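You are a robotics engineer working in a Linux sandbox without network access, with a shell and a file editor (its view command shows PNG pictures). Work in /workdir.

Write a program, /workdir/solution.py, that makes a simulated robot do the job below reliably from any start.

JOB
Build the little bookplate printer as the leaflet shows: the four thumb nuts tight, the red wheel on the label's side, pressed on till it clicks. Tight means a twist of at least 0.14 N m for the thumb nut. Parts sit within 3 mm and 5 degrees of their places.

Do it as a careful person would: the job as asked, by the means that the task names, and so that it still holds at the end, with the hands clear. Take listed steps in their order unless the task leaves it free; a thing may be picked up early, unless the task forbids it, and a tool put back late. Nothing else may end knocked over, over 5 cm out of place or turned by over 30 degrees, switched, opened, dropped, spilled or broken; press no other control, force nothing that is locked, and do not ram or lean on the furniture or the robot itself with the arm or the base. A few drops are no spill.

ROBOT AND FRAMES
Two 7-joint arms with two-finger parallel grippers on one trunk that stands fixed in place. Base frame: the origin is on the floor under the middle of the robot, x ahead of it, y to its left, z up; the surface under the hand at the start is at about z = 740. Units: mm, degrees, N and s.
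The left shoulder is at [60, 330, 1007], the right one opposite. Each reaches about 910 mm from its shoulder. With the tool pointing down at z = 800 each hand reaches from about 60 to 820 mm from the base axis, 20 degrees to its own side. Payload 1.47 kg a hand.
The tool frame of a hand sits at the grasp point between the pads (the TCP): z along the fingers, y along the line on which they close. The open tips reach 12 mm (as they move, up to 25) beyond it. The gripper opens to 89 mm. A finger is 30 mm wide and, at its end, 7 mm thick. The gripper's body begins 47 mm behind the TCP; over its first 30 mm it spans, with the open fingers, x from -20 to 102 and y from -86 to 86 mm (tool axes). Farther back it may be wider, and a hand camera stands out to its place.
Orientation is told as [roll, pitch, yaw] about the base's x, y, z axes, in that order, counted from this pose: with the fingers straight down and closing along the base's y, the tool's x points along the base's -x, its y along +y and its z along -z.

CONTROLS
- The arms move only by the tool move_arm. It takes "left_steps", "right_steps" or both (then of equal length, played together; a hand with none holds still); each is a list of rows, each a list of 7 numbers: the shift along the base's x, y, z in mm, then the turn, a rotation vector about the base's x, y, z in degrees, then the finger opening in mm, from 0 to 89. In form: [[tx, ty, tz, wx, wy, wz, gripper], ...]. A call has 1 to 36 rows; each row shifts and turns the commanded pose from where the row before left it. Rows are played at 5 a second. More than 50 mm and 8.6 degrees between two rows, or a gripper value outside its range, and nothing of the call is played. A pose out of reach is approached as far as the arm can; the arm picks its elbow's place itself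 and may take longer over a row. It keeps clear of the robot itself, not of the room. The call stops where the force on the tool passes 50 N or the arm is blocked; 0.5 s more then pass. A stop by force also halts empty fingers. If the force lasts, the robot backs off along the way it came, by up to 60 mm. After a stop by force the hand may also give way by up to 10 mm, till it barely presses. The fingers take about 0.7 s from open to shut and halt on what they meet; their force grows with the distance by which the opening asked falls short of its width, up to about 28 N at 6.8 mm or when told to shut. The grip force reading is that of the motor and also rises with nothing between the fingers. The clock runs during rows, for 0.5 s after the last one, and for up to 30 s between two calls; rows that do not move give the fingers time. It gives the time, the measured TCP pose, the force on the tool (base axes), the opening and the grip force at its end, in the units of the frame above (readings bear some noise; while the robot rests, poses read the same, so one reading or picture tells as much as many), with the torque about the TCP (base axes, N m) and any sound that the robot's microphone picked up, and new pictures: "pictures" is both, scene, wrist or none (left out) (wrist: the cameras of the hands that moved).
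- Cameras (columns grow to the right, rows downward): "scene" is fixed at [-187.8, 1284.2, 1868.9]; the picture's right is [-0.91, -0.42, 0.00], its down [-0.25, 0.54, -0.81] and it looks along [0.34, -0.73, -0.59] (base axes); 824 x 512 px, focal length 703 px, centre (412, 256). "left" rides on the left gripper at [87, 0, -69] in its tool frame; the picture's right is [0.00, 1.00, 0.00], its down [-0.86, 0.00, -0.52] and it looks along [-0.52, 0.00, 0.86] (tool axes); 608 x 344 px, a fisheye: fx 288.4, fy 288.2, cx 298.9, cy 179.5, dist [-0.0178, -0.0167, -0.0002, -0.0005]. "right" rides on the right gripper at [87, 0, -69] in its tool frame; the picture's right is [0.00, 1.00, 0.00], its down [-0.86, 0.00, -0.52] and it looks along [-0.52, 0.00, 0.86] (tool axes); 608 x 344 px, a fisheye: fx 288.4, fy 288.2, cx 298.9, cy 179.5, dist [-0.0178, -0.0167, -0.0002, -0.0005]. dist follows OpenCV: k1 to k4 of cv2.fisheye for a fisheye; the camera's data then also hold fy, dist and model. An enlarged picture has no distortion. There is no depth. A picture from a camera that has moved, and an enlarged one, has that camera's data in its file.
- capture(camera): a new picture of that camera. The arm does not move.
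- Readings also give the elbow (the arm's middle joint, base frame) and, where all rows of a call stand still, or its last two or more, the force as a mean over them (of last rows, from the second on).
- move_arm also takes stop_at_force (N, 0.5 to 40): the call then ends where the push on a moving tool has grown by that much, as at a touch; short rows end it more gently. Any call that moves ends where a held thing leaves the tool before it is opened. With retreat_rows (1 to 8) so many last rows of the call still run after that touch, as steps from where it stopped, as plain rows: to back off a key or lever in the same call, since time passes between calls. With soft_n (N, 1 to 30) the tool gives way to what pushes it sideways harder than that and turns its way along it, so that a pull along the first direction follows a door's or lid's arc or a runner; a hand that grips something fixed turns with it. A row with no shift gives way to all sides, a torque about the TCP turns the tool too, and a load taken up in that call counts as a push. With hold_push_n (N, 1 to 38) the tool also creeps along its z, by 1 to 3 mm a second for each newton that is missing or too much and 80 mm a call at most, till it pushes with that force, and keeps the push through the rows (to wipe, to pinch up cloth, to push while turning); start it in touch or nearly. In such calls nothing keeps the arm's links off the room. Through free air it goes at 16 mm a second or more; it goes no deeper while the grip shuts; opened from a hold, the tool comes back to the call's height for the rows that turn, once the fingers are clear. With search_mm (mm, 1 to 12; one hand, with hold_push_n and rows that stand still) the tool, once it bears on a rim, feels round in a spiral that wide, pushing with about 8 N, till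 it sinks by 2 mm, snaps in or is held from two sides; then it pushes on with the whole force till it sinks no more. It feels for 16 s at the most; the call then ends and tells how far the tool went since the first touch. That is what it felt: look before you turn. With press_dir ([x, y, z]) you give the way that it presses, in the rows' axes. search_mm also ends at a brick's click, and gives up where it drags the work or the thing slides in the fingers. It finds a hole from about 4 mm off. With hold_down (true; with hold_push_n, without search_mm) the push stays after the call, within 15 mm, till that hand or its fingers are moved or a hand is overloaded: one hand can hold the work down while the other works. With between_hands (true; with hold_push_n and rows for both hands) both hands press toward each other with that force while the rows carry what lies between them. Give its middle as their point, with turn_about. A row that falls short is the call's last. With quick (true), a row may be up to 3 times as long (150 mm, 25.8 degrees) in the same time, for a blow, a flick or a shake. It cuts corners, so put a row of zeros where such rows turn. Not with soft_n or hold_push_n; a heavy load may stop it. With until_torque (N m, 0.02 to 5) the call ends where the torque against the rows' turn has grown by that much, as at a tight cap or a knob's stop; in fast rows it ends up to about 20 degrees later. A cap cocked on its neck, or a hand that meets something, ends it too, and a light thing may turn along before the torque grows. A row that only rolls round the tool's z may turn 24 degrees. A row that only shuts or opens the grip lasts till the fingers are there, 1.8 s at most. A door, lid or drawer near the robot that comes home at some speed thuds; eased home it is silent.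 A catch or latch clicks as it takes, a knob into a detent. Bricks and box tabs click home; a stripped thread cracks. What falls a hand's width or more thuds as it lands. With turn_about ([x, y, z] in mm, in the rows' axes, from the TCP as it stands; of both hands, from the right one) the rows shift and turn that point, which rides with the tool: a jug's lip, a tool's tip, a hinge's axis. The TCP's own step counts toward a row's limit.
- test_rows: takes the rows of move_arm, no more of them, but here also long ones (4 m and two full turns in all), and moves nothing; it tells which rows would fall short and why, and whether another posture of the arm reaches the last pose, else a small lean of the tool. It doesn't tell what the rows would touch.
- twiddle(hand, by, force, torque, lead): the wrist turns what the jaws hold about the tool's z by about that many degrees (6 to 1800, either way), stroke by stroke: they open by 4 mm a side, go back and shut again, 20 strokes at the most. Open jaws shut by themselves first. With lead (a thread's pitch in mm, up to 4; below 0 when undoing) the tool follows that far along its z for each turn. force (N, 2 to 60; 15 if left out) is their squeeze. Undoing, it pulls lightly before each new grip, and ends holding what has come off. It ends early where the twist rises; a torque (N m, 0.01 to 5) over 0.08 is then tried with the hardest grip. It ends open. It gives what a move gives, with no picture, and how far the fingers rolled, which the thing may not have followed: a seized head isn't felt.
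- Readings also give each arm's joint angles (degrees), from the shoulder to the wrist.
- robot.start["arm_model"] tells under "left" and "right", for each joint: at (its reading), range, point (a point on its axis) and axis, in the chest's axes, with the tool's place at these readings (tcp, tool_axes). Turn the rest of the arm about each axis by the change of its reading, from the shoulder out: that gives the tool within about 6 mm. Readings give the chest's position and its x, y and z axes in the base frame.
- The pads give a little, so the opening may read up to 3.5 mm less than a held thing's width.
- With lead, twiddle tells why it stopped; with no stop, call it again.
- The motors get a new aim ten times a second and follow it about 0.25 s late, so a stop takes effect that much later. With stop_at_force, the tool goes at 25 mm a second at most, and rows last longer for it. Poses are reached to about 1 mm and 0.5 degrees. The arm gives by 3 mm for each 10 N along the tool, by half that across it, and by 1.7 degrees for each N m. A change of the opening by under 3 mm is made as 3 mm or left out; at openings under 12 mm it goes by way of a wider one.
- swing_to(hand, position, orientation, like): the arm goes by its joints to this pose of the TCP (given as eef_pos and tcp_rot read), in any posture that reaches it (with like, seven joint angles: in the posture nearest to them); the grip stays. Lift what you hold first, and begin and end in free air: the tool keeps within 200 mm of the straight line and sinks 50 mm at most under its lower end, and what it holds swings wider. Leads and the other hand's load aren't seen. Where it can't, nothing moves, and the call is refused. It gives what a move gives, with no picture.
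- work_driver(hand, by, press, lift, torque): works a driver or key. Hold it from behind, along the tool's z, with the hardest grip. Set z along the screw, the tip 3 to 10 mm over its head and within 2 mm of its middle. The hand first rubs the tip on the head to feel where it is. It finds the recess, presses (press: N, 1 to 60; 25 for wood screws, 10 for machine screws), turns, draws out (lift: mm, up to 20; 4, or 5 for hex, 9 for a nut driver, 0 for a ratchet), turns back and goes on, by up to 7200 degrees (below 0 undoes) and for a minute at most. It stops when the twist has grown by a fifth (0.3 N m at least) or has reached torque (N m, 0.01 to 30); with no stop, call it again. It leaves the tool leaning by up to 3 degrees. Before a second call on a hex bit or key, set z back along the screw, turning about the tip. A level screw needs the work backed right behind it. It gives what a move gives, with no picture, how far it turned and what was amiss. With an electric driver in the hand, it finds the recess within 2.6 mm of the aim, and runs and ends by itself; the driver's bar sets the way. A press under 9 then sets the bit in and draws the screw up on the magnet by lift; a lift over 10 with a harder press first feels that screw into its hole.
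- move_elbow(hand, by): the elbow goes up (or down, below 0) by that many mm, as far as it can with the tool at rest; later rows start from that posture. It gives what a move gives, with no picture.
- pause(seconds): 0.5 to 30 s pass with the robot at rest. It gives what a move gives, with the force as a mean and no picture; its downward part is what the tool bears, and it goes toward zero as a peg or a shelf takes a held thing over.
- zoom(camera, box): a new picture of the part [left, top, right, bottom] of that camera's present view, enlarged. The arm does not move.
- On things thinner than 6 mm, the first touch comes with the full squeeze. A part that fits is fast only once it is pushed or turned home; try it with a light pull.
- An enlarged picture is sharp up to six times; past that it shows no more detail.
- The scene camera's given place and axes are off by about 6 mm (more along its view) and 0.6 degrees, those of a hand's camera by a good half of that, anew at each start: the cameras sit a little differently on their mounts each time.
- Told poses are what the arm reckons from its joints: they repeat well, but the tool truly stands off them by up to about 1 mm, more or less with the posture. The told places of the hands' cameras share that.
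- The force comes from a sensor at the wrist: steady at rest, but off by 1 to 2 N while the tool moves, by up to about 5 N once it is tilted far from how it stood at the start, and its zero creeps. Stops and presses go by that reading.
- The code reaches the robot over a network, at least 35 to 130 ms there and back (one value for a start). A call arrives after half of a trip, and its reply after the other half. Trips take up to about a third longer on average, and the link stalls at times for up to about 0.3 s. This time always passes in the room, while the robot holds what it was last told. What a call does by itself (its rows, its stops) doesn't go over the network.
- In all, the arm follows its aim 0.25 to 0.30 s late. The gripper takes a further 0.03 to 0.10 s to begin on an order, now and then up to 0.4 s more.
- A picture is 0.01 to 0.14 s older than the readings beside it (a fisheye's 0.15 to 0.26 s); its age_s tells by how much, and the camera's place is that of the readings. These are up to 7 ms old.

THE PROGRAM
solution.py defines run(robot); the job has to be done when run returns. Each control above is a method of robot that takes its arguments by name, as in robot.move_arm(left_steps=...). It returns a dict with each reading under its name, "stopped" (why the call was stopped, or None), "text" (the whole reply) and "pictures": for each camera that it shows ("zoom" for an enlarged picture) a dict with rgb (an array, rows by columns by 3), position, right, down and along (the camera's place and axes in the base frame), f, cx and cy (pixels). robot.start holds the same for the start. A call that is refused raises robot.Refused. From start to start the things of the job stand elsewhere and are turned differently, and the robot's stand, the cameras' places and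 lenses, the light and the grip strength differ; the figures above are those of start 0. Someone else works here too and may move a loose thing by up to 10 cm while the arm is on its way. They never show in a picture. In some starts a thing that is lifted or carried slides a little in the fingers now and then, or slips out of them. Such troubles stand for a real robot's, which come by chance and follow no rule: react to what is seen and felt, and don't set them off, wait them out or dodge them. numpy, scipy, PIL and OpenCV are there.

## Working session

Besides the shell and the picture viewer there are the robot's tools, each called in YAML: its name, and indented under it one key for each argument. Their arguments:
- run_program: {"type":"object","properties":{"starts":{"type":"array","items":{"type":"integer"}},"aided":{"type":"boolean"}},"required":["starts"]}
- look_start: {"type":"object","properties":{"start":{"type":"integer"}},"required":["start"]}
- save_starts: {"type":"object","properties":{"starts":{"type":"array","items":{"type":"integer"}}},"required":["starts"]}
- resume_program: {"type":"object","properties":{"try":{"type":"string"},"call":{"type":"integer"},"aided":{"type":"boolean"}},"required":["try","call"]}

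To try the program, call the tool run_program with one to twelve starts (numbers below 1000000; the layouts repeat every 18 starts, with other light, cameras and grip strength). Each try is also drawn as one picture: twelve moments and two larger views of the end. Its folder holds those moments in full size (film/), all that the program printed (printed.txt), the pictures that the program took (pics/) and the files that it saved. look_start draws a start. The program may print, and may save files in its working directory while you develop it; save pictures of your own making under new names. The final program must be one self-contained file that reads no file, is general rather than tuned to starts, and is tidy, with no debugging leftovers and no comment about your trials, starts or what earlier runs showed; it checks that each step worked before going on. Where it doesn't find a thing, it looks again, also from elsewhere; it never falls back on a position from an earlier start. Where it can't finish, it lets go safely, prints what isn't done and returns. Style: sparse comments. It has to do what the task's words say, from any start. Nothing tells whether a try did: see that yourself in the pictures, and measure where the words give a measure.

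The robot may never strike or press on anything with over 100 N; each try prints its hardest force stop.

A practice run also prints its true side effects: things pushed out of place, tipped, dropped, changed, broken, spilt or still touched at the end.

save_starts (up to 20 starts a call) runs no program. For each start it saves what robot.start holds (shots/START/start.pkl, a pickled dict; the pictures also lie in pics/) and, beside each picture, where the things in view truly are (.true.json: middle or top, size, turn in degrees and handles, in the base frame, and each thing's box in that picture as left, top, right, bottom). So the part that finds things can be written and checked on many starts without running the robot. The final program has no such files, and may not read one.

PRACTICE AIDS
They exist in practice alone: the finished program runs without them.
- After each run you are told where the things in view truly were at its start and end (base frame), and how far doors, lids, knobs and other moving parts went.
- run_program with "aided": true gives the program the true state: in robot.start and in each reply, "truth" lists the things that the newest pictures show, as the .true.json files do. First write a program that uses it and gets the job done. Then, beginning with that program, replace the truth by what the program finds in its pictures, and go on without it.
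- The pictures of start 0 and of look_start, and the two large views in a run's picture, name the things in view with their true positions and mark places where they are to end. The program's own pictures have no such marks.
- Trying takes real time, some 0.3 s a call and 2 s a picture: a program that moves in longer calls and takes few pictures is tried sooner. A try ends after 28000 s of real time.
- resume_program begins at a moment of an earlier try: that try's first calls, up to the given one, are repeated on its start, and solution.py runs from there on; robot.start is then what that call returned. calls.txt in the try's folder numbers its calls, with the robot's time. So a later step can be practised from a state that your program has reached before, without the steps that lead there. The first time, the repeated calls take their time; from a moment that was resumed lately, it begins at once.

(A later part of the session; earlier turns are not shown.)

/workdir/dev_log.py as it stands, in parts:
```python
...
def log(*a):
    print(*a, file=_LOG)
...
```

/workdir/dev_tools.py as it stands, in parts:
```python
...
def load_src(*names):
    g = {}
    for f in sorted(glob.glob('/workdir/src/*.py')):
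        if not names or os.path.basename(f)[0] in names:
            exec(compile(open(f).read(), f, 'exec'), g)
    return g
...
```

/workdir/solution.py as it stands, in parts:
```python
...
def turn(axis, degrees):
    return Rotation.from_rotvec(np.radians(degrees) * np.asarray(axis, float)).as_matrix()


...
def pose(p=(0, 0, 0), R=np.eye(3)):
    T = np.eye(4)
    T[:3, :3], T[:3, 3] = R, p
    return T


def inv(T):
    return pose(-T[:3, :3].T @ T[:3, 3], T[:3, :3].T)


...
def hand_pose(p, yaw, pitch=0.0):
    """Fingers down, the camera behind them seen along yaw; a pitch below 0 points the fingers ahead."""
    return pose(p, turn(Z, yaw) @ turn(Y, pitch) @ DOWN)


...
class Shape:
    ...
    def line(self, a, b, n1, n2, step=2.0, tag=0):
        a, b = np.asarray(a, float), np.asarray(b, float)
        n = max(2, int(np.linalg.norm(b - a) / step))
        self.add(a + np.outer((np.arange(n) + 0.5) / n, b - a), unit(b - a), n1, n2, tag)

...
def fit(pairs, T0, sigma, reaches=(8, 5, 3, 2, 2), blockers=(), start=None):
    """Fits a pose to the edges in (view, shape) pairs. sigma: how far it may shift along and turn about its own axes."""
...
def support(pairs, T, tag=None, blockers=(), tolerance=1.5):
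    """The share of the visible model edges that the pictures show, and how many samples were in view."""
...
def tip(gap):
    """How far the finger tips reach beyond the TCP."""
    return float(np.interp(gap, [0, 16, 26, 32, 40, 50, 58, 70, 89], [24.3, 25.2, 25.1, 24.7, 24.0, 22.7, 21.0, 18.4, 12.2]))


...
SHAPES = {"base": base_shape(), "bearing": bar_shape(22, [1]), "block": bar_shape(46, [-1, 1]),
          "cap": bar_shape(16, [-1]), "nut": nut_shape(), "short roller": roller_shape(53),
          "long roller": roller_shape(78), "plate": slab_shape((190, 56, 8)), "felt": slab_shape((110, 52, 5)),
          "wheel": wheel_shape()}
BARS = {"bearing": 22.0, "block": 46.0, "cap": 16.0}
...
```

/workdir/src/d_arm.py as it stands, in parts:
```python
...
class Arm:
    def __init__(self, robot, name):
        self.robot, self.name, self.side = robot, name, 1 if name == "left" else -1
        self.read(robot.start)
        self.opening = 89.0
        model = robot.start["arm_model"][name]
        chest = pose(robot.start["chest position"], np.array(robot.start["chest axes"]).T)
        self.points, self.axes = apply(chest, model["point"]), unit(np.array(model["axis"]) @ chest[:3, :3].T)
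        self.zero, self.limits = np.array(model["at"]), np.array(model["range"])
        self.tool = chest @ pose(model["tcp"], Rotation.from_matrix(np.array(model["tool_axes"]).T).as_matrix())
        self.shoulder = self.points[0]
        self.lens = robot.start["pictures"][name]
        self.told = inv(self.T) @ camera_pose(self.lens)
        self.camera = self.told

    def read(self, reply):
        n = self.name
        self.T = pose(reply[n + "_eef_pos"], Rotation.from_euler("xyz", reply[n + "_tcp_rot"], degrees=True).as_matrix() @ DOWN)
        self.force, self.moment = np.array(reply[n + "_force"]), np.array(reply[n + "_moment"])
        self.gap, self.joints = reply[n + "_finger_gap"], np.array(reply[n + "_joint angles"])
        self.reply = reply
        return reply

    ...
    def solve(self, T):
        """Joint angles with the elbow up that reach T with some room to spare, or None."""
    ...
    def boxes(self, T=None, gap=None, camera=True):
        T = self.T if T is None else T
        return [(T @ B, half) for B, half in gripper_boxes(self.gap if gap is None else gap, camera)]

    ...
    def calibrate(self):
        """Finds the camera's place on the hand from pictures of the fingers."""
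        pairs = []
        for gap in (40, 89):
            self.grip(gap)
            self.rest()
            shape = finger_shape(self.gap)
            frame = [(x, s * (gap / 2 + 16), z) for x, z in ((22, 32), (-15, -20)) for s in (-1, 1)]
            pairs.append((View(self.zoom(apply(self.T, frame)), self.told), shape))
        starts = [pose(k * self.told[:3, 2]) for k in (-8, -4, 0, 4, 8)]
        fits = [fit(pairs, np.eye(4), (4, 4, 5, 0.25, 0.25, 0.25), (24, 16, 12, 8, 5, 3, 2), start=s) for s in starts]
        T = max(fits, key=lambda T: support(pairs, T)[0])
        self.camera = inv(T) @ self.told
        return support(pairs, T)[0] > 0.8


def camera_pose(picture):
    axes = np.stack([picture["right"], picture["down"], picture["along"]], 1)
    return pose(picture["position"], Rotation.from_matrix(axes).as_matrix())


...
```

View /workdir/tmp/leaf0.png

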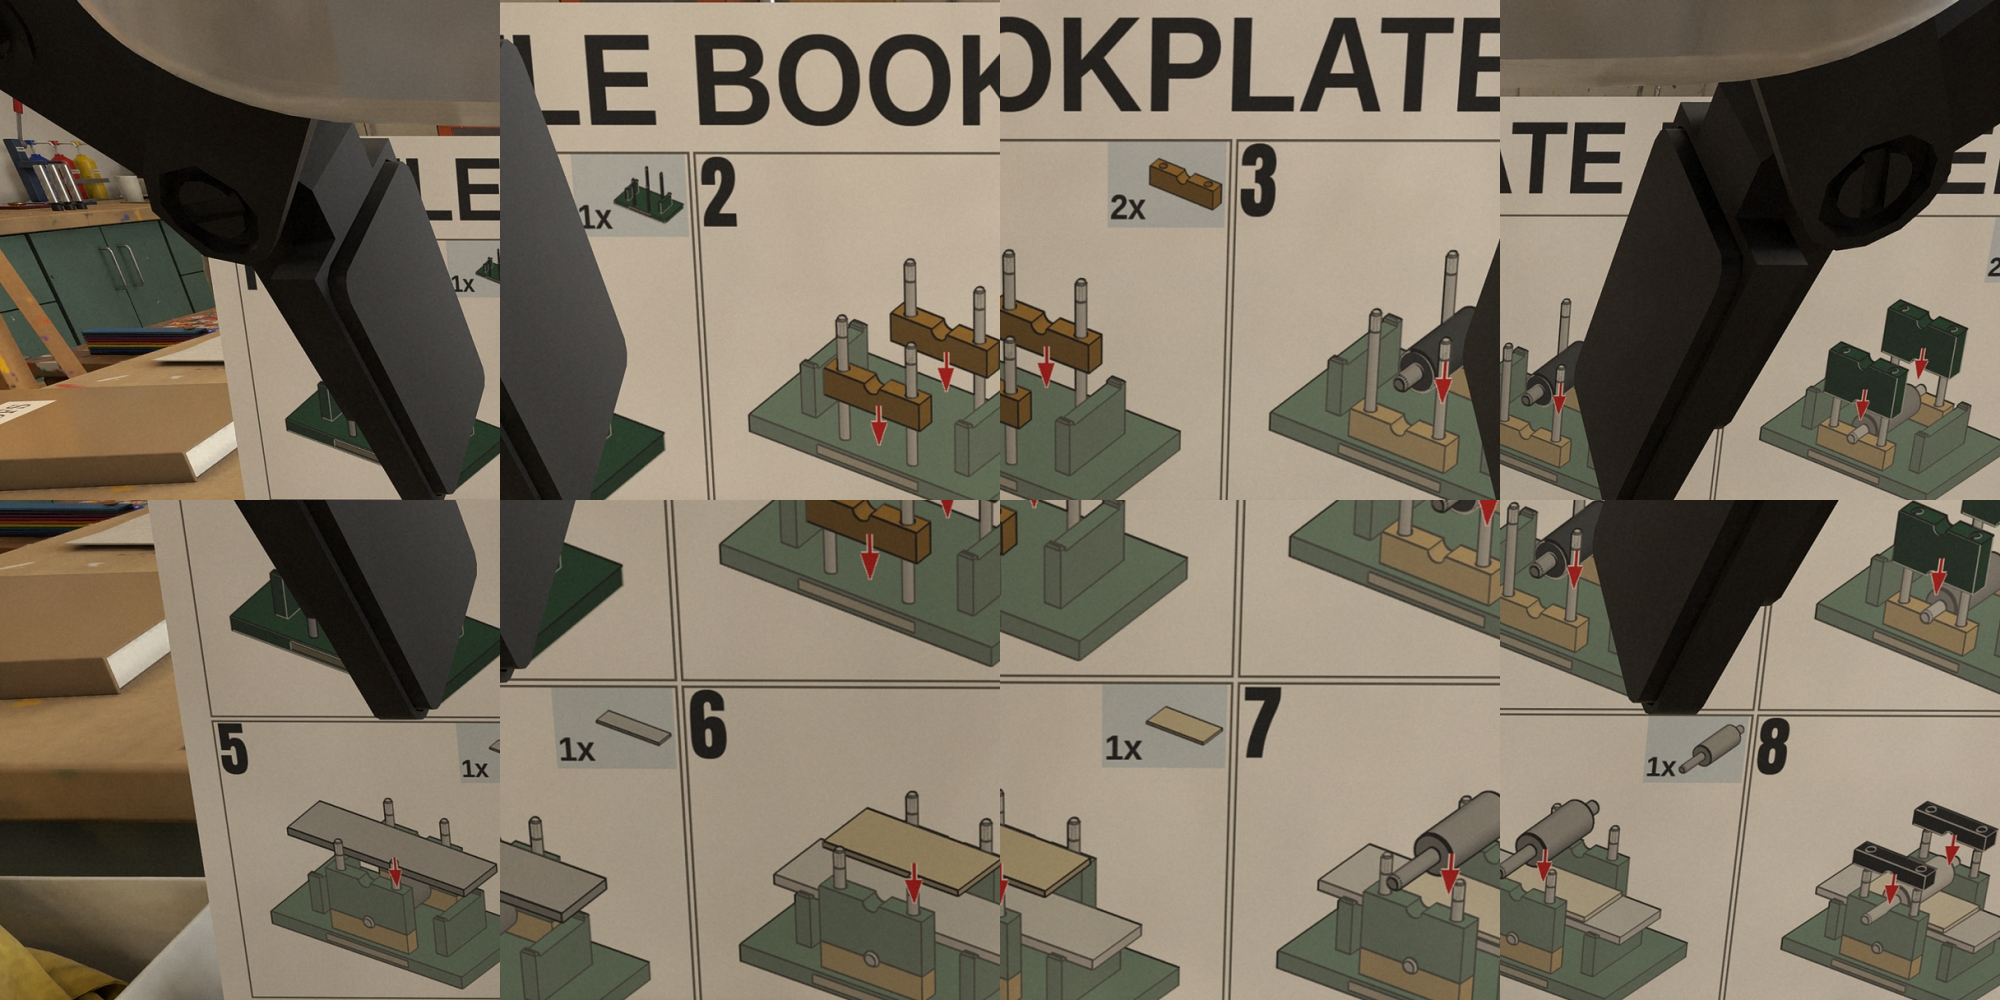

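```bash
cd /workdir && cat tmp/c4.py; ls runs/008_start1 runs/008_start1/pics runs/007_start0/pics; cat runs/008_start1/printed.txt | tail -20
```

```text
import sys; sys.path.insert(0,'/workdir')
from dev_tools import *
globals().update(load_src())
np.set_printoptions(precision=2,suppress=True,linewidth=170)
told=pose([86.6,0,-69.25],turn(Y,-31.1)@turn(Z,90))
pairs=[]
for n,g in (('006',40),('009',88.8)):
    d=json.load(open(f'/workdir/runs/008_start1/pics/{n}_zoom.json')); d['rgb']=cv2.imread(f'/workdir/runs/008_start1/pics/{n}_zoom.png')[:,:,::-1]; print(d['f'],d['cx'],d['cy'])
    pairs.append((View(d,told),finger_shape(g)))
for k in (-8,-4,0,4,8):
    T=fit(pairs,np.eye(4),(4,4,5,.25,.25,.25),(24,16,12,8,5,3,2),start=pose(k*told[:3,2])); print(T[:3,3],rotvec(T[:3,:3]),support(pairs,T))
cv2.imwrite('/workdir/tmp/a.png',np.hstack([draw(v,[(s,T),(s,np.eye(4))]) for v,s in pairs]))
runs/007_start0/pics:
000_left.json
000_left.png
000_right.json
000_right.png
000_scene.json
000_scene.png
006_zoom.json
006_zoom.png
007_zoom.json
007_zoom.png
008_zoom.json
008_zoom.png
011_zoom.json
011_zoom.png
015_zoom.json
015_zoom.png
019_zoom.json
019_zoom.png
024_zoom.json
024_zoom.png
029_zoom.json
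029_zoom.png
034_zoom.json
034_zoom.png
038_zoom.json
038_zoom.png
043_zoom.json
043_zoom.png
048_zoom.json
048_zoom.png
053_zoom.json
053_zoom.png
062_zoom.json
062_zoom.png
063_zoom.json
063_zoom.png
064_zoom.json
064_zoom.png
068_zoom.json
068_zoom.png
071_zoom.json
071_zoom.png
076_zoom.json
076_zoom.png
081_zoom.json
081_zoom.png
086_zoom.json
086_zoom.png
090_zoom.json
090_zoom.png
095_zoom.json
095_zoom.png
100_zoom.json
100_zoom.png
104_zoom.json
104_zoom.png
109_zoom.json
109_zoom.png

runs/008_start1:
calls.txt
film
film.png
log.txt
pics
printed.txt
solution.py
v

runs/008_start1/pics:
000_left.json
000_left.png
000_right.json
000_right.png
000_scene.json
000_scene.png
006_zoom.json
006_zoom.png
009_zoom.json
009_zoom.png
012_zoom.json
012_zoom.png
034_zoom.json
034_zoom.png
048_zoom.json
048_zoom.png
061_zoom.json
061_zoom.png
067_zoom.json
067_zoom.png
False [ 89.83  -0.54 -72.83]
start [528.05 -63.84 752.1 ] -89.63499508119004 (0.7621201265037819, 863)
dragged 32 [510.05 -70.05 754.28] -95.36449179140625 (0.8693423285321505, 864)
turned 12 [510.44 -70.09 754.86] -95.29571435020829 (0.8677632811800529, 861)
after rods [502.79 -74.13 755.27] -91.51202997330469 (0.8828823958390833, 863)
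```

```bash
cd /workdir && cat > tmp/lay.py <<'E'
import json,glob,numpy as np
def things(S):
    out=[]
    for f in sorted(glob.glob(f'/workdir/shots/{S}/pics/*.true.json')):
        for t in json.load(open(f))['things']:
            if not any(t['name']==o['name'] and np.allclose(t['centre'],o['centre'],atol=2) for o in out): out.append(t)
    return out
if __name__=='__main__':
  for S in range(18):
    th=things(S)
    b=[t for t in th if t['name']=='printer base'][0]
    c=np.array(b['centre'][:2]); a=np.radians(b['yaw']); R=np.array([[np.cos(a),-np.sin(a)],[np.sin(a),np.cos(a)]])
    rods=[c+R@[x,y] for x in(-30,30) for y in (-43,43)]
    dl=max(np.linalg.norm(r-[60,330]) for r in rods); dr=max(np.linalg.norm(r-[60,-330]) for r in rods)
    g=lambda n:[[int(v) for v in t['centre'][:2]]+[int(t['yaw'])] for t in th if t['name']==n]
    small=[t for t in th if t['name'] in('lower bearing','side block','bearing cap','thumb nut')]
    print(S,c,b['yaw'],'L%d R%d'%(dl,dr),'sr',g('short roller'),'lr',g('long roller'),'pl',g('bed plate'),'fe',g('felt pad'),'wh',g('hand wheel'),len(small),'maxL %d'%max(np.linalg.norm(np.array(t['centre'][:2])-[60,330]) for t in small))
E
python3 tmp/lay.py; sed -n '/took/,/view 2/p' runs/008_start1/log.txt | cut -c1-150
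```

```text
0 [535. -60.] -90.0 L666 R598 sr [[550, -300, -90]] lr [[537, -225, -90]] pl [[395, -320, -90]] fe [[388, -60, -90]] wh [[600, -422, 67]] 10 maxL 537
1 [535. -60.] -90.0 L666 R598 sr [[550, -300, -90]] lr [[537, -225, -90]] pl [[395, -320, -90]] fe [[388, -60, -90]] wh [[565, -457, 32]] 10 maxL 563
2 [609. -57.] 105.0 L722 R661 sr [[650, -300, -90]] lr [[637, -225, -90]] pl [[495, -320, -90]] fe [[488, -60, -90]] wh [[626, -445, -92]] 10 maxL 650
3 [485. -10.] -90.0 L596 R584 sr [[500, -250, -90]] lr [[487, -175, -90]] pl [[345, -270, -90]] fe [[338, -10, -90]] wh [[505, -375, -112]] 10 maxL 491
4 [480.  73.] -90.0 L544 R633 sr [[495, -167, -90]] lr [[482, -92, -90]] pl [[340, -186, -90]] fe [[333, 74, -90]] wh [[536, -267, 16]] 10 maxL 482
5 [635.  40.] -90.0 L695 R736 sr [[650, -200, -90]] lr [[637, -125, -90]] pl [[495, -220, -90]] fe [[488, 40, -90]] wh [[583, -310, -99]] 10 maxL 633
6 [546. -89.] -90.0 L693 R594 sr [[600, -302, -90]] lr [[587, -227, -90]] pl [[445, -323, -90]] fe [[437, -63, -90]] wh [[591, -466, 118]] 10 maxL 610
7 [585. -60.] -90.0 L706 R642 sr [[600, -300, -90]] lr [[587, -225, -90]] pl [[445, -320, -90]] fe [[438, -60, -90]] wh [[526, -432, -156]] 10 maxL 610
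8 [502.  28.] -83.0 L587 R621 sr [[546, -196, -90]] lr [[534, -121, -90]] pl [[391, -215, -90]] fe [[385, 45, -90]] wh [[477, -360, 47]] 10 maxL 535
9 [490. -35.] 89.0 L616 R573 sr [[500, -250, -90]] lr [[487, -175, -90]] pl [[345, -270, -90]] fe [[338, -10, -90]] wh [[527, -431, 133]] 10 maxL 483
10 [582. 129.] -90.0 L610 R747 sr [[597, -111, -90]] lr [[585, -36, -90]] pl [[442, -131, -90]] fe [[435, 129, -90]] wh [[647, -217, 157]] 10 maxL 571
11 [585. -10.] -90.0 L677 R667 sr [[600, -250, -90]] lr [[587, -175, -90]] pl [[445, -270, -90]] fe [[438, -10, -90]] wh [[602, -422, 92]] 10 maxL 541
12 [685.  40.] -90.0 L740 R778 sr [[700, -200, -90]] lr [[687, -125, -90]] pl [[545, -220, -90]] fe [[538, 40, -90]] wh [[713, -263, -168]] 10 maxL 681
13 [585.  90.] -90.0 L628 R724 sr [[600, -150, -90]] lr [[587, -75, -90]] pl [[445, -170, -90]] fe [[438, 90, -90]] wh [[665, -228, 53]] 10 maxL 568
14 [585.  40.] -90.0 L651 R694 sr [[600, -200, -90]] lr [[587, -125, -90]] pl [[445, -220, -90]] fe [[438, 40, -90]] wh [[617, -382, 163]] 10 maxL 584
15 [685. -60.] -90.0 L789 R732 sr [[700, -300, -90]] lr [[687, -225, -90]] pl [[545, -320, -90]] fe [[538, -60, -90]] wh [[663, -399, -44]] 10 maxL 705
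16 [635.  90.] -90.0 L674 R764 sr [[650, -150, -90]] lr [[637, -75, -90]] pl [[495, -170, -90]] fe [[488, 90, -90]] wh [[600, -269, 57]] 10 maxL 642
17 [635.  90.] -90.0 L674 R764 sr [[650, -150, -90]] lr [[637, -75, -90]] pl [[495, -170, -90]] fe [[488, 90, -90]] wh [[685, -308, 84]] 10 maxL 628
took
    19.8 r [ 527.9 -128.1  800.8] yaw 0.1 [0.1 0. ] F [-0.5  5.6 -2.5] M [ 0.1   0.24 -0.07] gap 12.0 q [  56   25  -34  118   21   42 -172]  
    21.3 r [ 527.9 -128.1  800.9] yaw 0.1 [0.1 0. ] F [ 1.9  6.6 -7.6] M [ 0.08 -0.44 -0.24] gap 12.0 q [  56   25  -34  118   21   42 -172]  
    22.8 r [ 527.9 -128.2  801. ] yaw 0.1 [ 0.1 -0.1] F [ 3.5  5.8 -9.6] M [ 0.11 -0.03 -0.08] gap 12.0 q [  56   25  -34  118   21   42 -171]  
    24.2 r [ 527.5 -128.3  801. ] yaw -0.1 [0. 0.] F [  6.    6.6 -15. ] M [ 0.16 -0.11 -0.28] gap 12.0 q [  56   25  -34  119   21   42 -171]  
    25.7 r [ 525.6 -129.3  801.1] yaw -0.4 [-0.   0.2] F [  1.9   6.2 -16.4] M [ 0.15 -0.2  -0.51] gap 12.0 q [  56   25  -34  119   21   42 -171]  
    27.2 r [ 525.8 -129.4  801.1] yaw -0.4 [0.2 0.4] F [-6.4  3.1  4.9] M [ 0.14  0.52 -0.4 ] gap 12.0 q [  56   25  -34  119   21   42 -171]  
drag
    28.3 r [ 525.6 -129.6  801.1] yaw -0.5 [ 0.4 -0.1] F [9.3 4.9 0. ] M [ 0.17  0.18 -0.37] gap 12.0 q [  56   25  -34  119   21   42 -171]  
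    29.4 r [ 519.8 -130.5  801.2] yaw -1.5 [ 0.4 -1.1] F [13.3  4.7  0.2] M [ 0.05 -0.31 -0.82] gap 12.0 q [  57   23  -34  122   20   39 -169]  
    30.4 r [ 512.8 -131.8  801.4] yaw -1.6 [ 0.3 -1.1] F [16.5  3.3 -1. ] M [ 0.13 -0.25 -0.86] gap 12.9 q [  58   22  -34  123   20   39 -168]  
    31.5 r [ 504.3 -132.9  801.7] yaw -1.8 [ 0.3 -1. ] F [14.   1.7  0. ] M [ 0.12 -0.16 -0.95] gap 13.7 q [  58   21  -35  125   19   38 -168]  
    33.2 r [ 504.3 -132.8  801.6] yaw -1.9 [ 0.2 -1. ] F [0.1 0.  0. ] M [ 0.01  0.   -0.01] gap 25.5 q [  58   21  -35  125   18   38 -167]  
    34.5 r [ 496.4 -131.9  920. ] yaw 0.1 [0.1 0. ] F [-0.2  0.1 -0.1] M [-0.01 -0.03 -0.01] gap 25.5 q [  61    6  -37  120    4   56 -159]  
    36.1 r [498.  -64.  932.9] yaw 0.0 [0.  0.1] F [ 0.1 -0.1  0. ] M [0.01 0.   0.  ] gap 88.8 q [  65   12  -36  110    8   60 -155]  
  view 2 right [498.  -64.  932.9] 88.8
took
turn
    44.7 r [ 504.6 -133.6  803.7] yaw -2.7 [ 0.3 -0. ] F [-7.9  8.   2. ] M [ 0.1   0.01 -0.94] gap 13.7 q [  57   21  -34  124   18   40 -167]  
    45.8 r [ 505.4 -133.5  803.3] yaw 1.3 [0.2 0.8] F [-14.8   5.6   6.1] M [ 0.16  0.45 -0.89] gap 15.7 q [  56   21  -33  123   18   41 -171]  
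    46.8 r [ 506.5 -133.3  803.4] yaw 5.2 [0.2 1.6] F [-22.6   4.1  10.5] M [ 0.09  0.53 -0.95] gap 17.9 q [  52   21  -30  122   17   42 -174]  
    48.8 r [ 506.6 -133.4  803.1] yaw 4.0 [0.3 1.7] F [-0.1  0.  -0.2] M [ 0.   -0.03  0.  ] gap 26.0 q [  52   21  -29  122   17   42 -172]  
    50.2 r [ 518.  -138.6  923.5] yaw 4.0 [0.3 1.7] F [-0.3  0.1 -0.3] M [-0.01 -0.05  0.  ] gap 26.3 q [  52   10  -31  114    7   60 -166]  
    51.9 r [479.7 -69.7 933.7] yaw 0.0 [ 0.3 -0.1] F [-0.1  0.1 -0.1] M [-0.01 -0.02  0.  ] gap 88.8 q [  57    7  -27  115    4   58 -151]  
  view 3 right [479.7 -69.7 933.7] 88.8
rods
    53.0 r [467.7 -66.  912.1] yaw -5.2 [-0.4  0.2] F [-0.3  0.3  0.1] M [-0.05 -0.07  0.  ] gap 80.1 q [  58    7  -26  118    4   56 -145]  
    54.5 r [467.3 -65.8 851.3] yaw -5.1 [-0.2 -0.1] F [0.  0.3 0. ] M [-0.03 -0.01  0.  ] gap 80.1 q [  61   13  -28  123    8   46 -148]  
    56.0 r [467.6 -61.5 854.2] yaw -5.2 [ 0.5 -0.2] F [-0.1  5.6  2.3] M [-0.45 -0.01 -0.28] gap 68.0 q [  61   13  -28  122    9   46 -148]  
    57.1 r [467.6 -61.5 854.1] yaw -5.1 [ 0.5 -0.2] F [0.7 4.8 0.2] M [ 0.54 -0.07  0.17] gap 68.0 q [  61   13  -28  122    9   46 -148]  
    58.6 r [467.6 -61.6 854.2] yaw -5.1 [ 0.4 -0.1] F [ 3.6  7.6 -5.6] M [-0.07  0.04  0.02] gap 68.0 q [  60   13  -28  122    9   46 -148]  
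    60.1 r [466.2 -62.6 854.5] yaw -4.7 [0.2 0.1] F [  5.3   7.8 -13. ] M [ 0.18 -0.04  0.26] gap 68.0 q [  60   13  -28  122    9   46 -148]  
    61.6 r [464.4 -64.  854.9] yaw -4.4 [-0.2  0.4] F [  3.6   6.9 -15.9] M [-0.06  0.04  0.39] gap 68.0 q [  60   13  -28  122    8   47 -148]  
    63.0 r [463.4 -65.6 856.8] yaw -4.5 [-0.3  0.8] F [  1.4   4.7 -18. ] M [-0.02  0.07  0.33] gap 68.0 q [  60   12  -28  122    8   48 -148]  
    64.5 r [463.6 -66.9 860.2] yaw -4.9 [-0.3  0.8] F [  2.2   3.6 -19.2] M [-0.05  0.11  0.19] gap 68.0 q [  60   12  -28  122    8   48 -148]  
    66.0 r [463.9 -68.  863.7] yaw -5.2 [-0.4  0.8] F [  3.2   2.9 -20.3] M [-0.07  0.14  0.08] gap 68.0 q [  60   12  -28  122    8   49 -147]  
  view 4 right [463.9 -68.  863.7] 68.0
    67.7 r [459.5 -67.8 858.9] yaw -5.6 [-0.3  1.2] F [-5.  -0.3 -5.5] M [-0.4   0.1  -0.29] gap 67.5 q [  60   12  -28  123    8   48 -147] stopped i
    69.8 r [459.6 -67.7 859.1] yaw -5.7 [-0.3  1.2] F [ 0.   0.1 -0.2] M [-0.02  0.    0.01] gap 79.5 q [  60   12  -28  123    8   48 -147]  
    70.9 r [462.  -67.8 921. ] yaw -5.1 [-0.1  0.8] F [-0.1  0.  -0.1] M [-0.01  0.    0.01] gap 79.5 q [  60    6  -28  118    4   57 -145]  
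    72.4 r [480.6 -70.4 935.9] yaw -0.5 [-0.3 -0.1] F [-0.1  0.  -0.2] M [ 0.01 -0.02  0.01] gap 88.5 q [  58    7  -28  114    4   59 -150]  
  view 5 right [480.6 -70.4 935.9] 88.5
```

```bash
cd /workdir && cat > tmp/lay2.py <<'E'
import sys; sys.path.insert(0,'/workdir/tmp')
from lay import *
for S in range(18):
    th=things(S)
    print(S,[(t['name'][-4:],[int(v) for v in t['centre']],int(t['yaw']),t['tilt']) for t in th if t['tilt']>1 and 'roller' not in t['name']])
E
python3 tmp/lay2.py; python3 - <<'E'
import pickle
s=pickle.load(open('/workdir/shots/1/start.pkl','rb'))
print(s.keys()); print(s['arm_model']['left'])
E
```

```text
0 [(' cap', [398, 392, 748], -1, 90), (' nut', [332, 295, 750], -38, 44)]
1 []
2 [(' cap', [557, 367, 756], -97, 11), (' cap', [506, 371, 756], -86, 11), (' nut', [432, 88, 751], -116, 48)]
3 []
4 [(' nut', [277, 483, 750], -30, 42)]
5 []
6 []
7 [(' cap', [376, 252, 748], 87, 90)]
8 [(' nut', [325, 308, 752], -86, 90), (' nut', [331, 367, 751], -56, 44)]
9 []
10 [(' nut', [380, 360, 751], 33, 49)]
11 [(' nut', [378, 115, 752], -95, 90)]
12 [(' cap', [528, 482, 754], 151, 14)]
13 [('ring', [385, 443, 759], 116, 19), (' nut', [428, 529, 748], -104, 18)]
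14 [(' nut', [382, 196, 751], -65, 47)]
15 []
16 []
17 [(' nut', [429, 430, 748], -138, 17)]
dict_keys(['stopped', 'text', 'clock', 'left_eef_pos', 'left_tcp_rot', 'left_force', 'left_moment', 'left_finger_gap', 'left_finger_force', 'left_joint angles', 'left_elbow', 'right_eef_pos', 'right_tcp_rot', 'right_force', 'right_moment', 'right_finger_gap', 'right_finger_force', 'right_joint angles', 'right_elbow', 'chest position', 'chest axes', 'pictures', 'arm_model'])
{'at': [51.27, -17.61, -13.34, 106.72, -4.02, 90.46, -141.48], 'range': [[-175.0, 175.0], [-116.0, 118.0], [-175.0, 175.0], [-3.0, 181.0], [-175.0, 175.0], [-95.0, 178.0], [-175.0, 175.0]], 'point': [[60.0, 330.0, 0.0], [60.0, 330.0, 0.0], [4.6, 399.1, 279.3], [44.5, 368.7, 294.7], [315.4, 160.2, 374.7], [315.4, 160.2, 374.7], [374.9, 112.9, 277.6]], 'axis': [[0.0, 0.0, -1.0], [0.7801, 0.6257, 0.0], [0.1892, -0.2359, -0.9532], [0.6213, 0.7804, -0.0698], [-0.7826, 0.6224, -0.0077], [0.6224, 0.7827, 0.0003], [0.0001, -0.0004, 1.0]], 'slides': [False, False, False, False, False, False, False], 'tcp': [374.9, 113.0, 127.8], 'tool_axes': [[-1.0, -0.0004, 0.0001], [-0.0004, 1.0, 0.0004], [-0.0001, 0.0004, -1.0]]}
```

```bash
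cd /workdir && python3 - <<'E'
import re
s=open('src/d_arm.py').read()
old=s[s.index("        starts = [pose(k * self.told"):s.index("def camera_pose")]
new='''        offsets = sorted(itertools.product((0, -2.5, 2.5, -5, 5), (0, -2.5, 2.5, -5, 5), (0, -6, 6)), key=np.linalg.norm)
        for offset in offsets:
            start = pose(self.told[:3, :3] @ offset)
            T = fit(pairs, np.eye(4), (4, 4, 5, 0.25, 0.25, 0.25), (24, 16, 12, 8, 5, 3, 2), start=start)
            share = support(pairs, T)[0]
            if share > self.sureness:
                self.camera, self.sureness = inv(T) @ self.told, share
            if share > 0.93:
                break
        log("calibrated", self.name, self.camera[:3, 3], self.sureness, offset)  #dev


'''
s=s.replace(old,new).replace("        self.camera = self.told\n","        self.camera, self.sureness = self.told, 0.0\n")
open('src/d_arm.py','w').write(s)
E
cat > src/e_plan.py <<'E'


# ---------------------------------------------------------------- clearances and grasps

def clearance(first, second, enough=30.0):
    """A lower bound of the distance between two sets of boxes; below 0 where they overlap."""
    if not first or not second:
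        return enough
    (A, a), (B, b) = ((np.array([box[0] for box in boxes]), np.array([box[1] for box in boxes])) for boxes in (first, second))
    local = np.einsum("nmi,mij->nmj", A[:, None, :3, 3] - B[None, :, :3, 3], B[:, :3, :3])
    rough = np.linalg.norm(np.maximum(np.abs(local) - b, 0), axis=2) - np.linalg.norm(a, axis=1)[:, None]
    i, j = np.nonzero(rough < enough)
    if not len(i):
        return enough
    u, v = A[i, :3, :3].transpose(0, 2, 1), B[j, :3, :3].transpose(0, 2, 1)
    across = np.cross(u[:, :, None], v[:, None]).reshape(-1, 9, 3)
    axes = np.concatenate([u, v, across / np.maximum(np.linalg.norm(across, axis=2, keepdims=True), 1e-3)], 1)
    apart = np.abs(np.einsum("nki,ni->nk", axes, A[i, :3, 3] - B[j, :3, 3]))
    apart -= np.einsum("nkj,nj->nk", np.abs(np.einsum("nki,nji->nkj", axes, u)), a[i])
    apart -= np.einsum("nkj,nj->nk", np.abs(np.einsum("nki,nji->nkj", axes, v)), b[j])
    apart[np.linalg.norm(axes, axis=2) < 0.99] = -1e3
    return min(enough, float(apart.max(1).min()))


def back(T, distance):
    return T @ pose((0, 0, -distance))


class Grasp:
    """A pose of the tool in a part's frame. Only a true one is used for putting the part in."""

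    def __init__(self, closing, approach, tips, width, cost, true):
        R = np.stack([np.cross(closing, approach), closing, approach], 1)
        self.G, self.width, self.cost, self.true = pose(tips - approach * tip(width), R), width, cost, true


def grasp_family(closing, way, width, depths, pitches=(0,), offsets=(0,), cost=0.0, true=False, about=0.0):
    """Grasps from one way: the tips go to a depth past the part's origin, the hand pitches about the closing line."""
    out = []
    for s, (k, depth), pitch, offset in itertools.product((1, -1), enumerate(depths), pitches, offsets):
        approach = turn(closing, pitch) @ way
        tips = way * about + approach * (depth - about) + offset * np.cross(closing, way)
        price = cost + 2 * k + 0.1 * abs(pitch) + 0.25 * abs(offset - offsets[0])
        out.append(Grasp(s * closing, approach, tips, width, price, true))
    return out


def bar_grasps(height):
    top, out = -height / 2, []
    depths = [top + min(13, height - 5), top + 8.5]
    out += grasp_family(Y, -Z, 16, depths, (0, -15, 15), (0, -14, 14), true=True, about=depths[0])
    for way in (Z, -Z):
        out += grasp_family(Y, way, 16, depths, (0, -20, 20, -40, 40), (0, -24, 24), 3, about=depths[0])
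    for way in (Y, -Y):
        out += grasp_family(Z, way, height, (3, 0), (0, -20, 20), (0, -24, 24), 3)
    for way in (X, -X):
        out += grasp_family(Y, way, 16, (-20, -28), (0, -30, 30, -45, 45, -60, 60), cost=3, about=-30)
    for a in range(0, 360, 15):
        out += grasp_family(X, turn(X, a) @ Z, 84, (8, 4, 0), cost=6)
    return out


def round_grasps(width, depths, pitches, true, slants, step=15):
    out = []
    for a in range(0, 180, step):
        closing = turn(Z, a) @ Y
        out += grasp_family(closing, -Z, width, depths, pitches, true=true)
        for slant in slants:
            out += grasp_family(closing, turn(closing, slant) @ -Z, width, (7, 3, 0), cost=4)
    return out


def roller_grasps():
    return [g for a in range(0, 360, 15) for way in [turn(X, a) @ Z]
            for g in grasp_family(np.cross(way, X), way, 32, (9, 6), (0, -15, 15, -30, 30), true=True)]


def slab_grasps(width, depth, offsets):
    return [g for way in (Z, -Z) for s in (1, -1)
            for g in grasp_family(Y, way, width, (depth,), (0,), [s * v for v in offsets], true=True)]


GRASPS = {kind: bar_grasps(height) for kind, height in BARS.items()}
GRASPS.update({"nut": round_grasps(25.5, (5.0, 3.0), (0,), True, range(15, 360, 15), 30),
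               "short roller": roller_grasps(), "long roller": roller_grasps(),
               "plate": slab_grasps(56, 2.5, (59,)), "felt": slab_grasps(52, 1.5, (59,)),
               "wheel": round_grasps(58, (8, 4), (-45, 45, -60, 60), True, (0, 180), 30)})
E
cat > mk.sh <<'E'
#!/bin/bash
# mk.sh : final build;  mk.sh dev : build with logging;  mk.sh file... : build with logging and extra files
cd /workdir
if [ -z "$1" ]; then cat src/*.py | grep -v '#dev$' > solution.py
elif [ "$1" = dev ]; then cat src/*.py dev_log.py > solution.py
else cat src/*.py dev_log.py "$@" > solution.py; fi
python3 -m py_compile solution.py && wc -l solution.py
E
python3 - <<'E'
import sys,time; sys.path.insert(0,'/workdir')
from dev_tools import *
t=time.time(); G=load_src(); print(time.time()-t,{k:len(v) for k,v in G['GRASPS'].items()})
globals().update(G)
import pickle
class R: start=pickle.load(open('/workdir/shots/1/start.pkl','rb'))
np.set_printoptions(precision=1,suppress=True,linewidth=170)
for n in('left','right'):
    a=Arm(R,n); t=time.time(); print(a.joints,a.solve(a.T),time.time()-t)
print(a.solve(hand_pose([527.9,-128.1,800.8],0)),'real 56 25 -34 118 21 42 -172')
print(a.solve(hand_pose([467.7,-66,912.1],-5.2)),'real 58    7  -26  118    4   56 -145')
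a=Arm(R,'left')
for d in range(660,760,10): print(d,[a.solve(hand_pose([60+d,330,z],yaw,p)) is not None for z,yaw,p in((780,90,0),(880,90,0),(930,90,0),(780,180,0),(780,180,20),(780,180,40))], a.solve(hand_pose([60+d,330,880],90,0)))
t=time.time(); 
for i in range(100): c=clearance(a.boxes(hand_pose([0,43,60],0),16),SHAPES['base'].boxes)
print(c,(time.time()-t)*10,'ms')
E
```

```text
0.20563626289367676 {'bearing': 428, 'block': 428, 'cap': 428, 'nut': 852, 'short roller': 480, 'long roller': 480, 'plate': 8, 'felt': 8, 'wheel': 168}
[  51.3  -17.6  -13.3  106.7   -4.    90.5 -141.5] [  49.9  -17.6  -12.2  106.9   -3.7   90.3 -141.8] 0.002137899398803711
[  65.3  -34.2  -25.1  114.3  -13.9   97.1 -137.7] [  41.3  -30.2  -10.1  114.9   -5.1   94.9 -148. ] 0.0012583732604980469
[  34.    21.6  -11.   119.     6.3   40.  -161. ] real 56 25 -34 118 21 42 -172
[  45.4    6.6  -12.8  118.7    1.8   54.9 -143.2] real 58    7  -26  118    4   56 -145
660 [True, True, True, True, True, True] [  7.2  43.4 -11.3  69.5   8.4  67.9 -94.2]
670 [True, True, True, True, True, True] [  6.7  46.  -11.2  65.    8.5  69.7 -94.1]
680 [True, True, True, True, True, True] [  6.1  48.9 -11.   60.    8.7  71.8 -93.9]
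690 [True, True, True, True, True, True] [  5.4  52.5 -10.8  53.7   8.9  74.5 -93.6]
700 [True, True, True, True, True, True] [  4.6  56.5 -10.6  46.5   9.   77.6 -93.3]
710 [True, True, False, True, True, True] [  3.3  62.7 -10.2  35.3   9.2  82.5 -92.6]
720 [True, False, False, True, True, True] None
730 [False, False, False, False, True, True] None
740 [False, False, False, False, True, True] None
750 [False, False, False, False, True, True] None
3.6000000000000014 0.31606197357177734 ms
```

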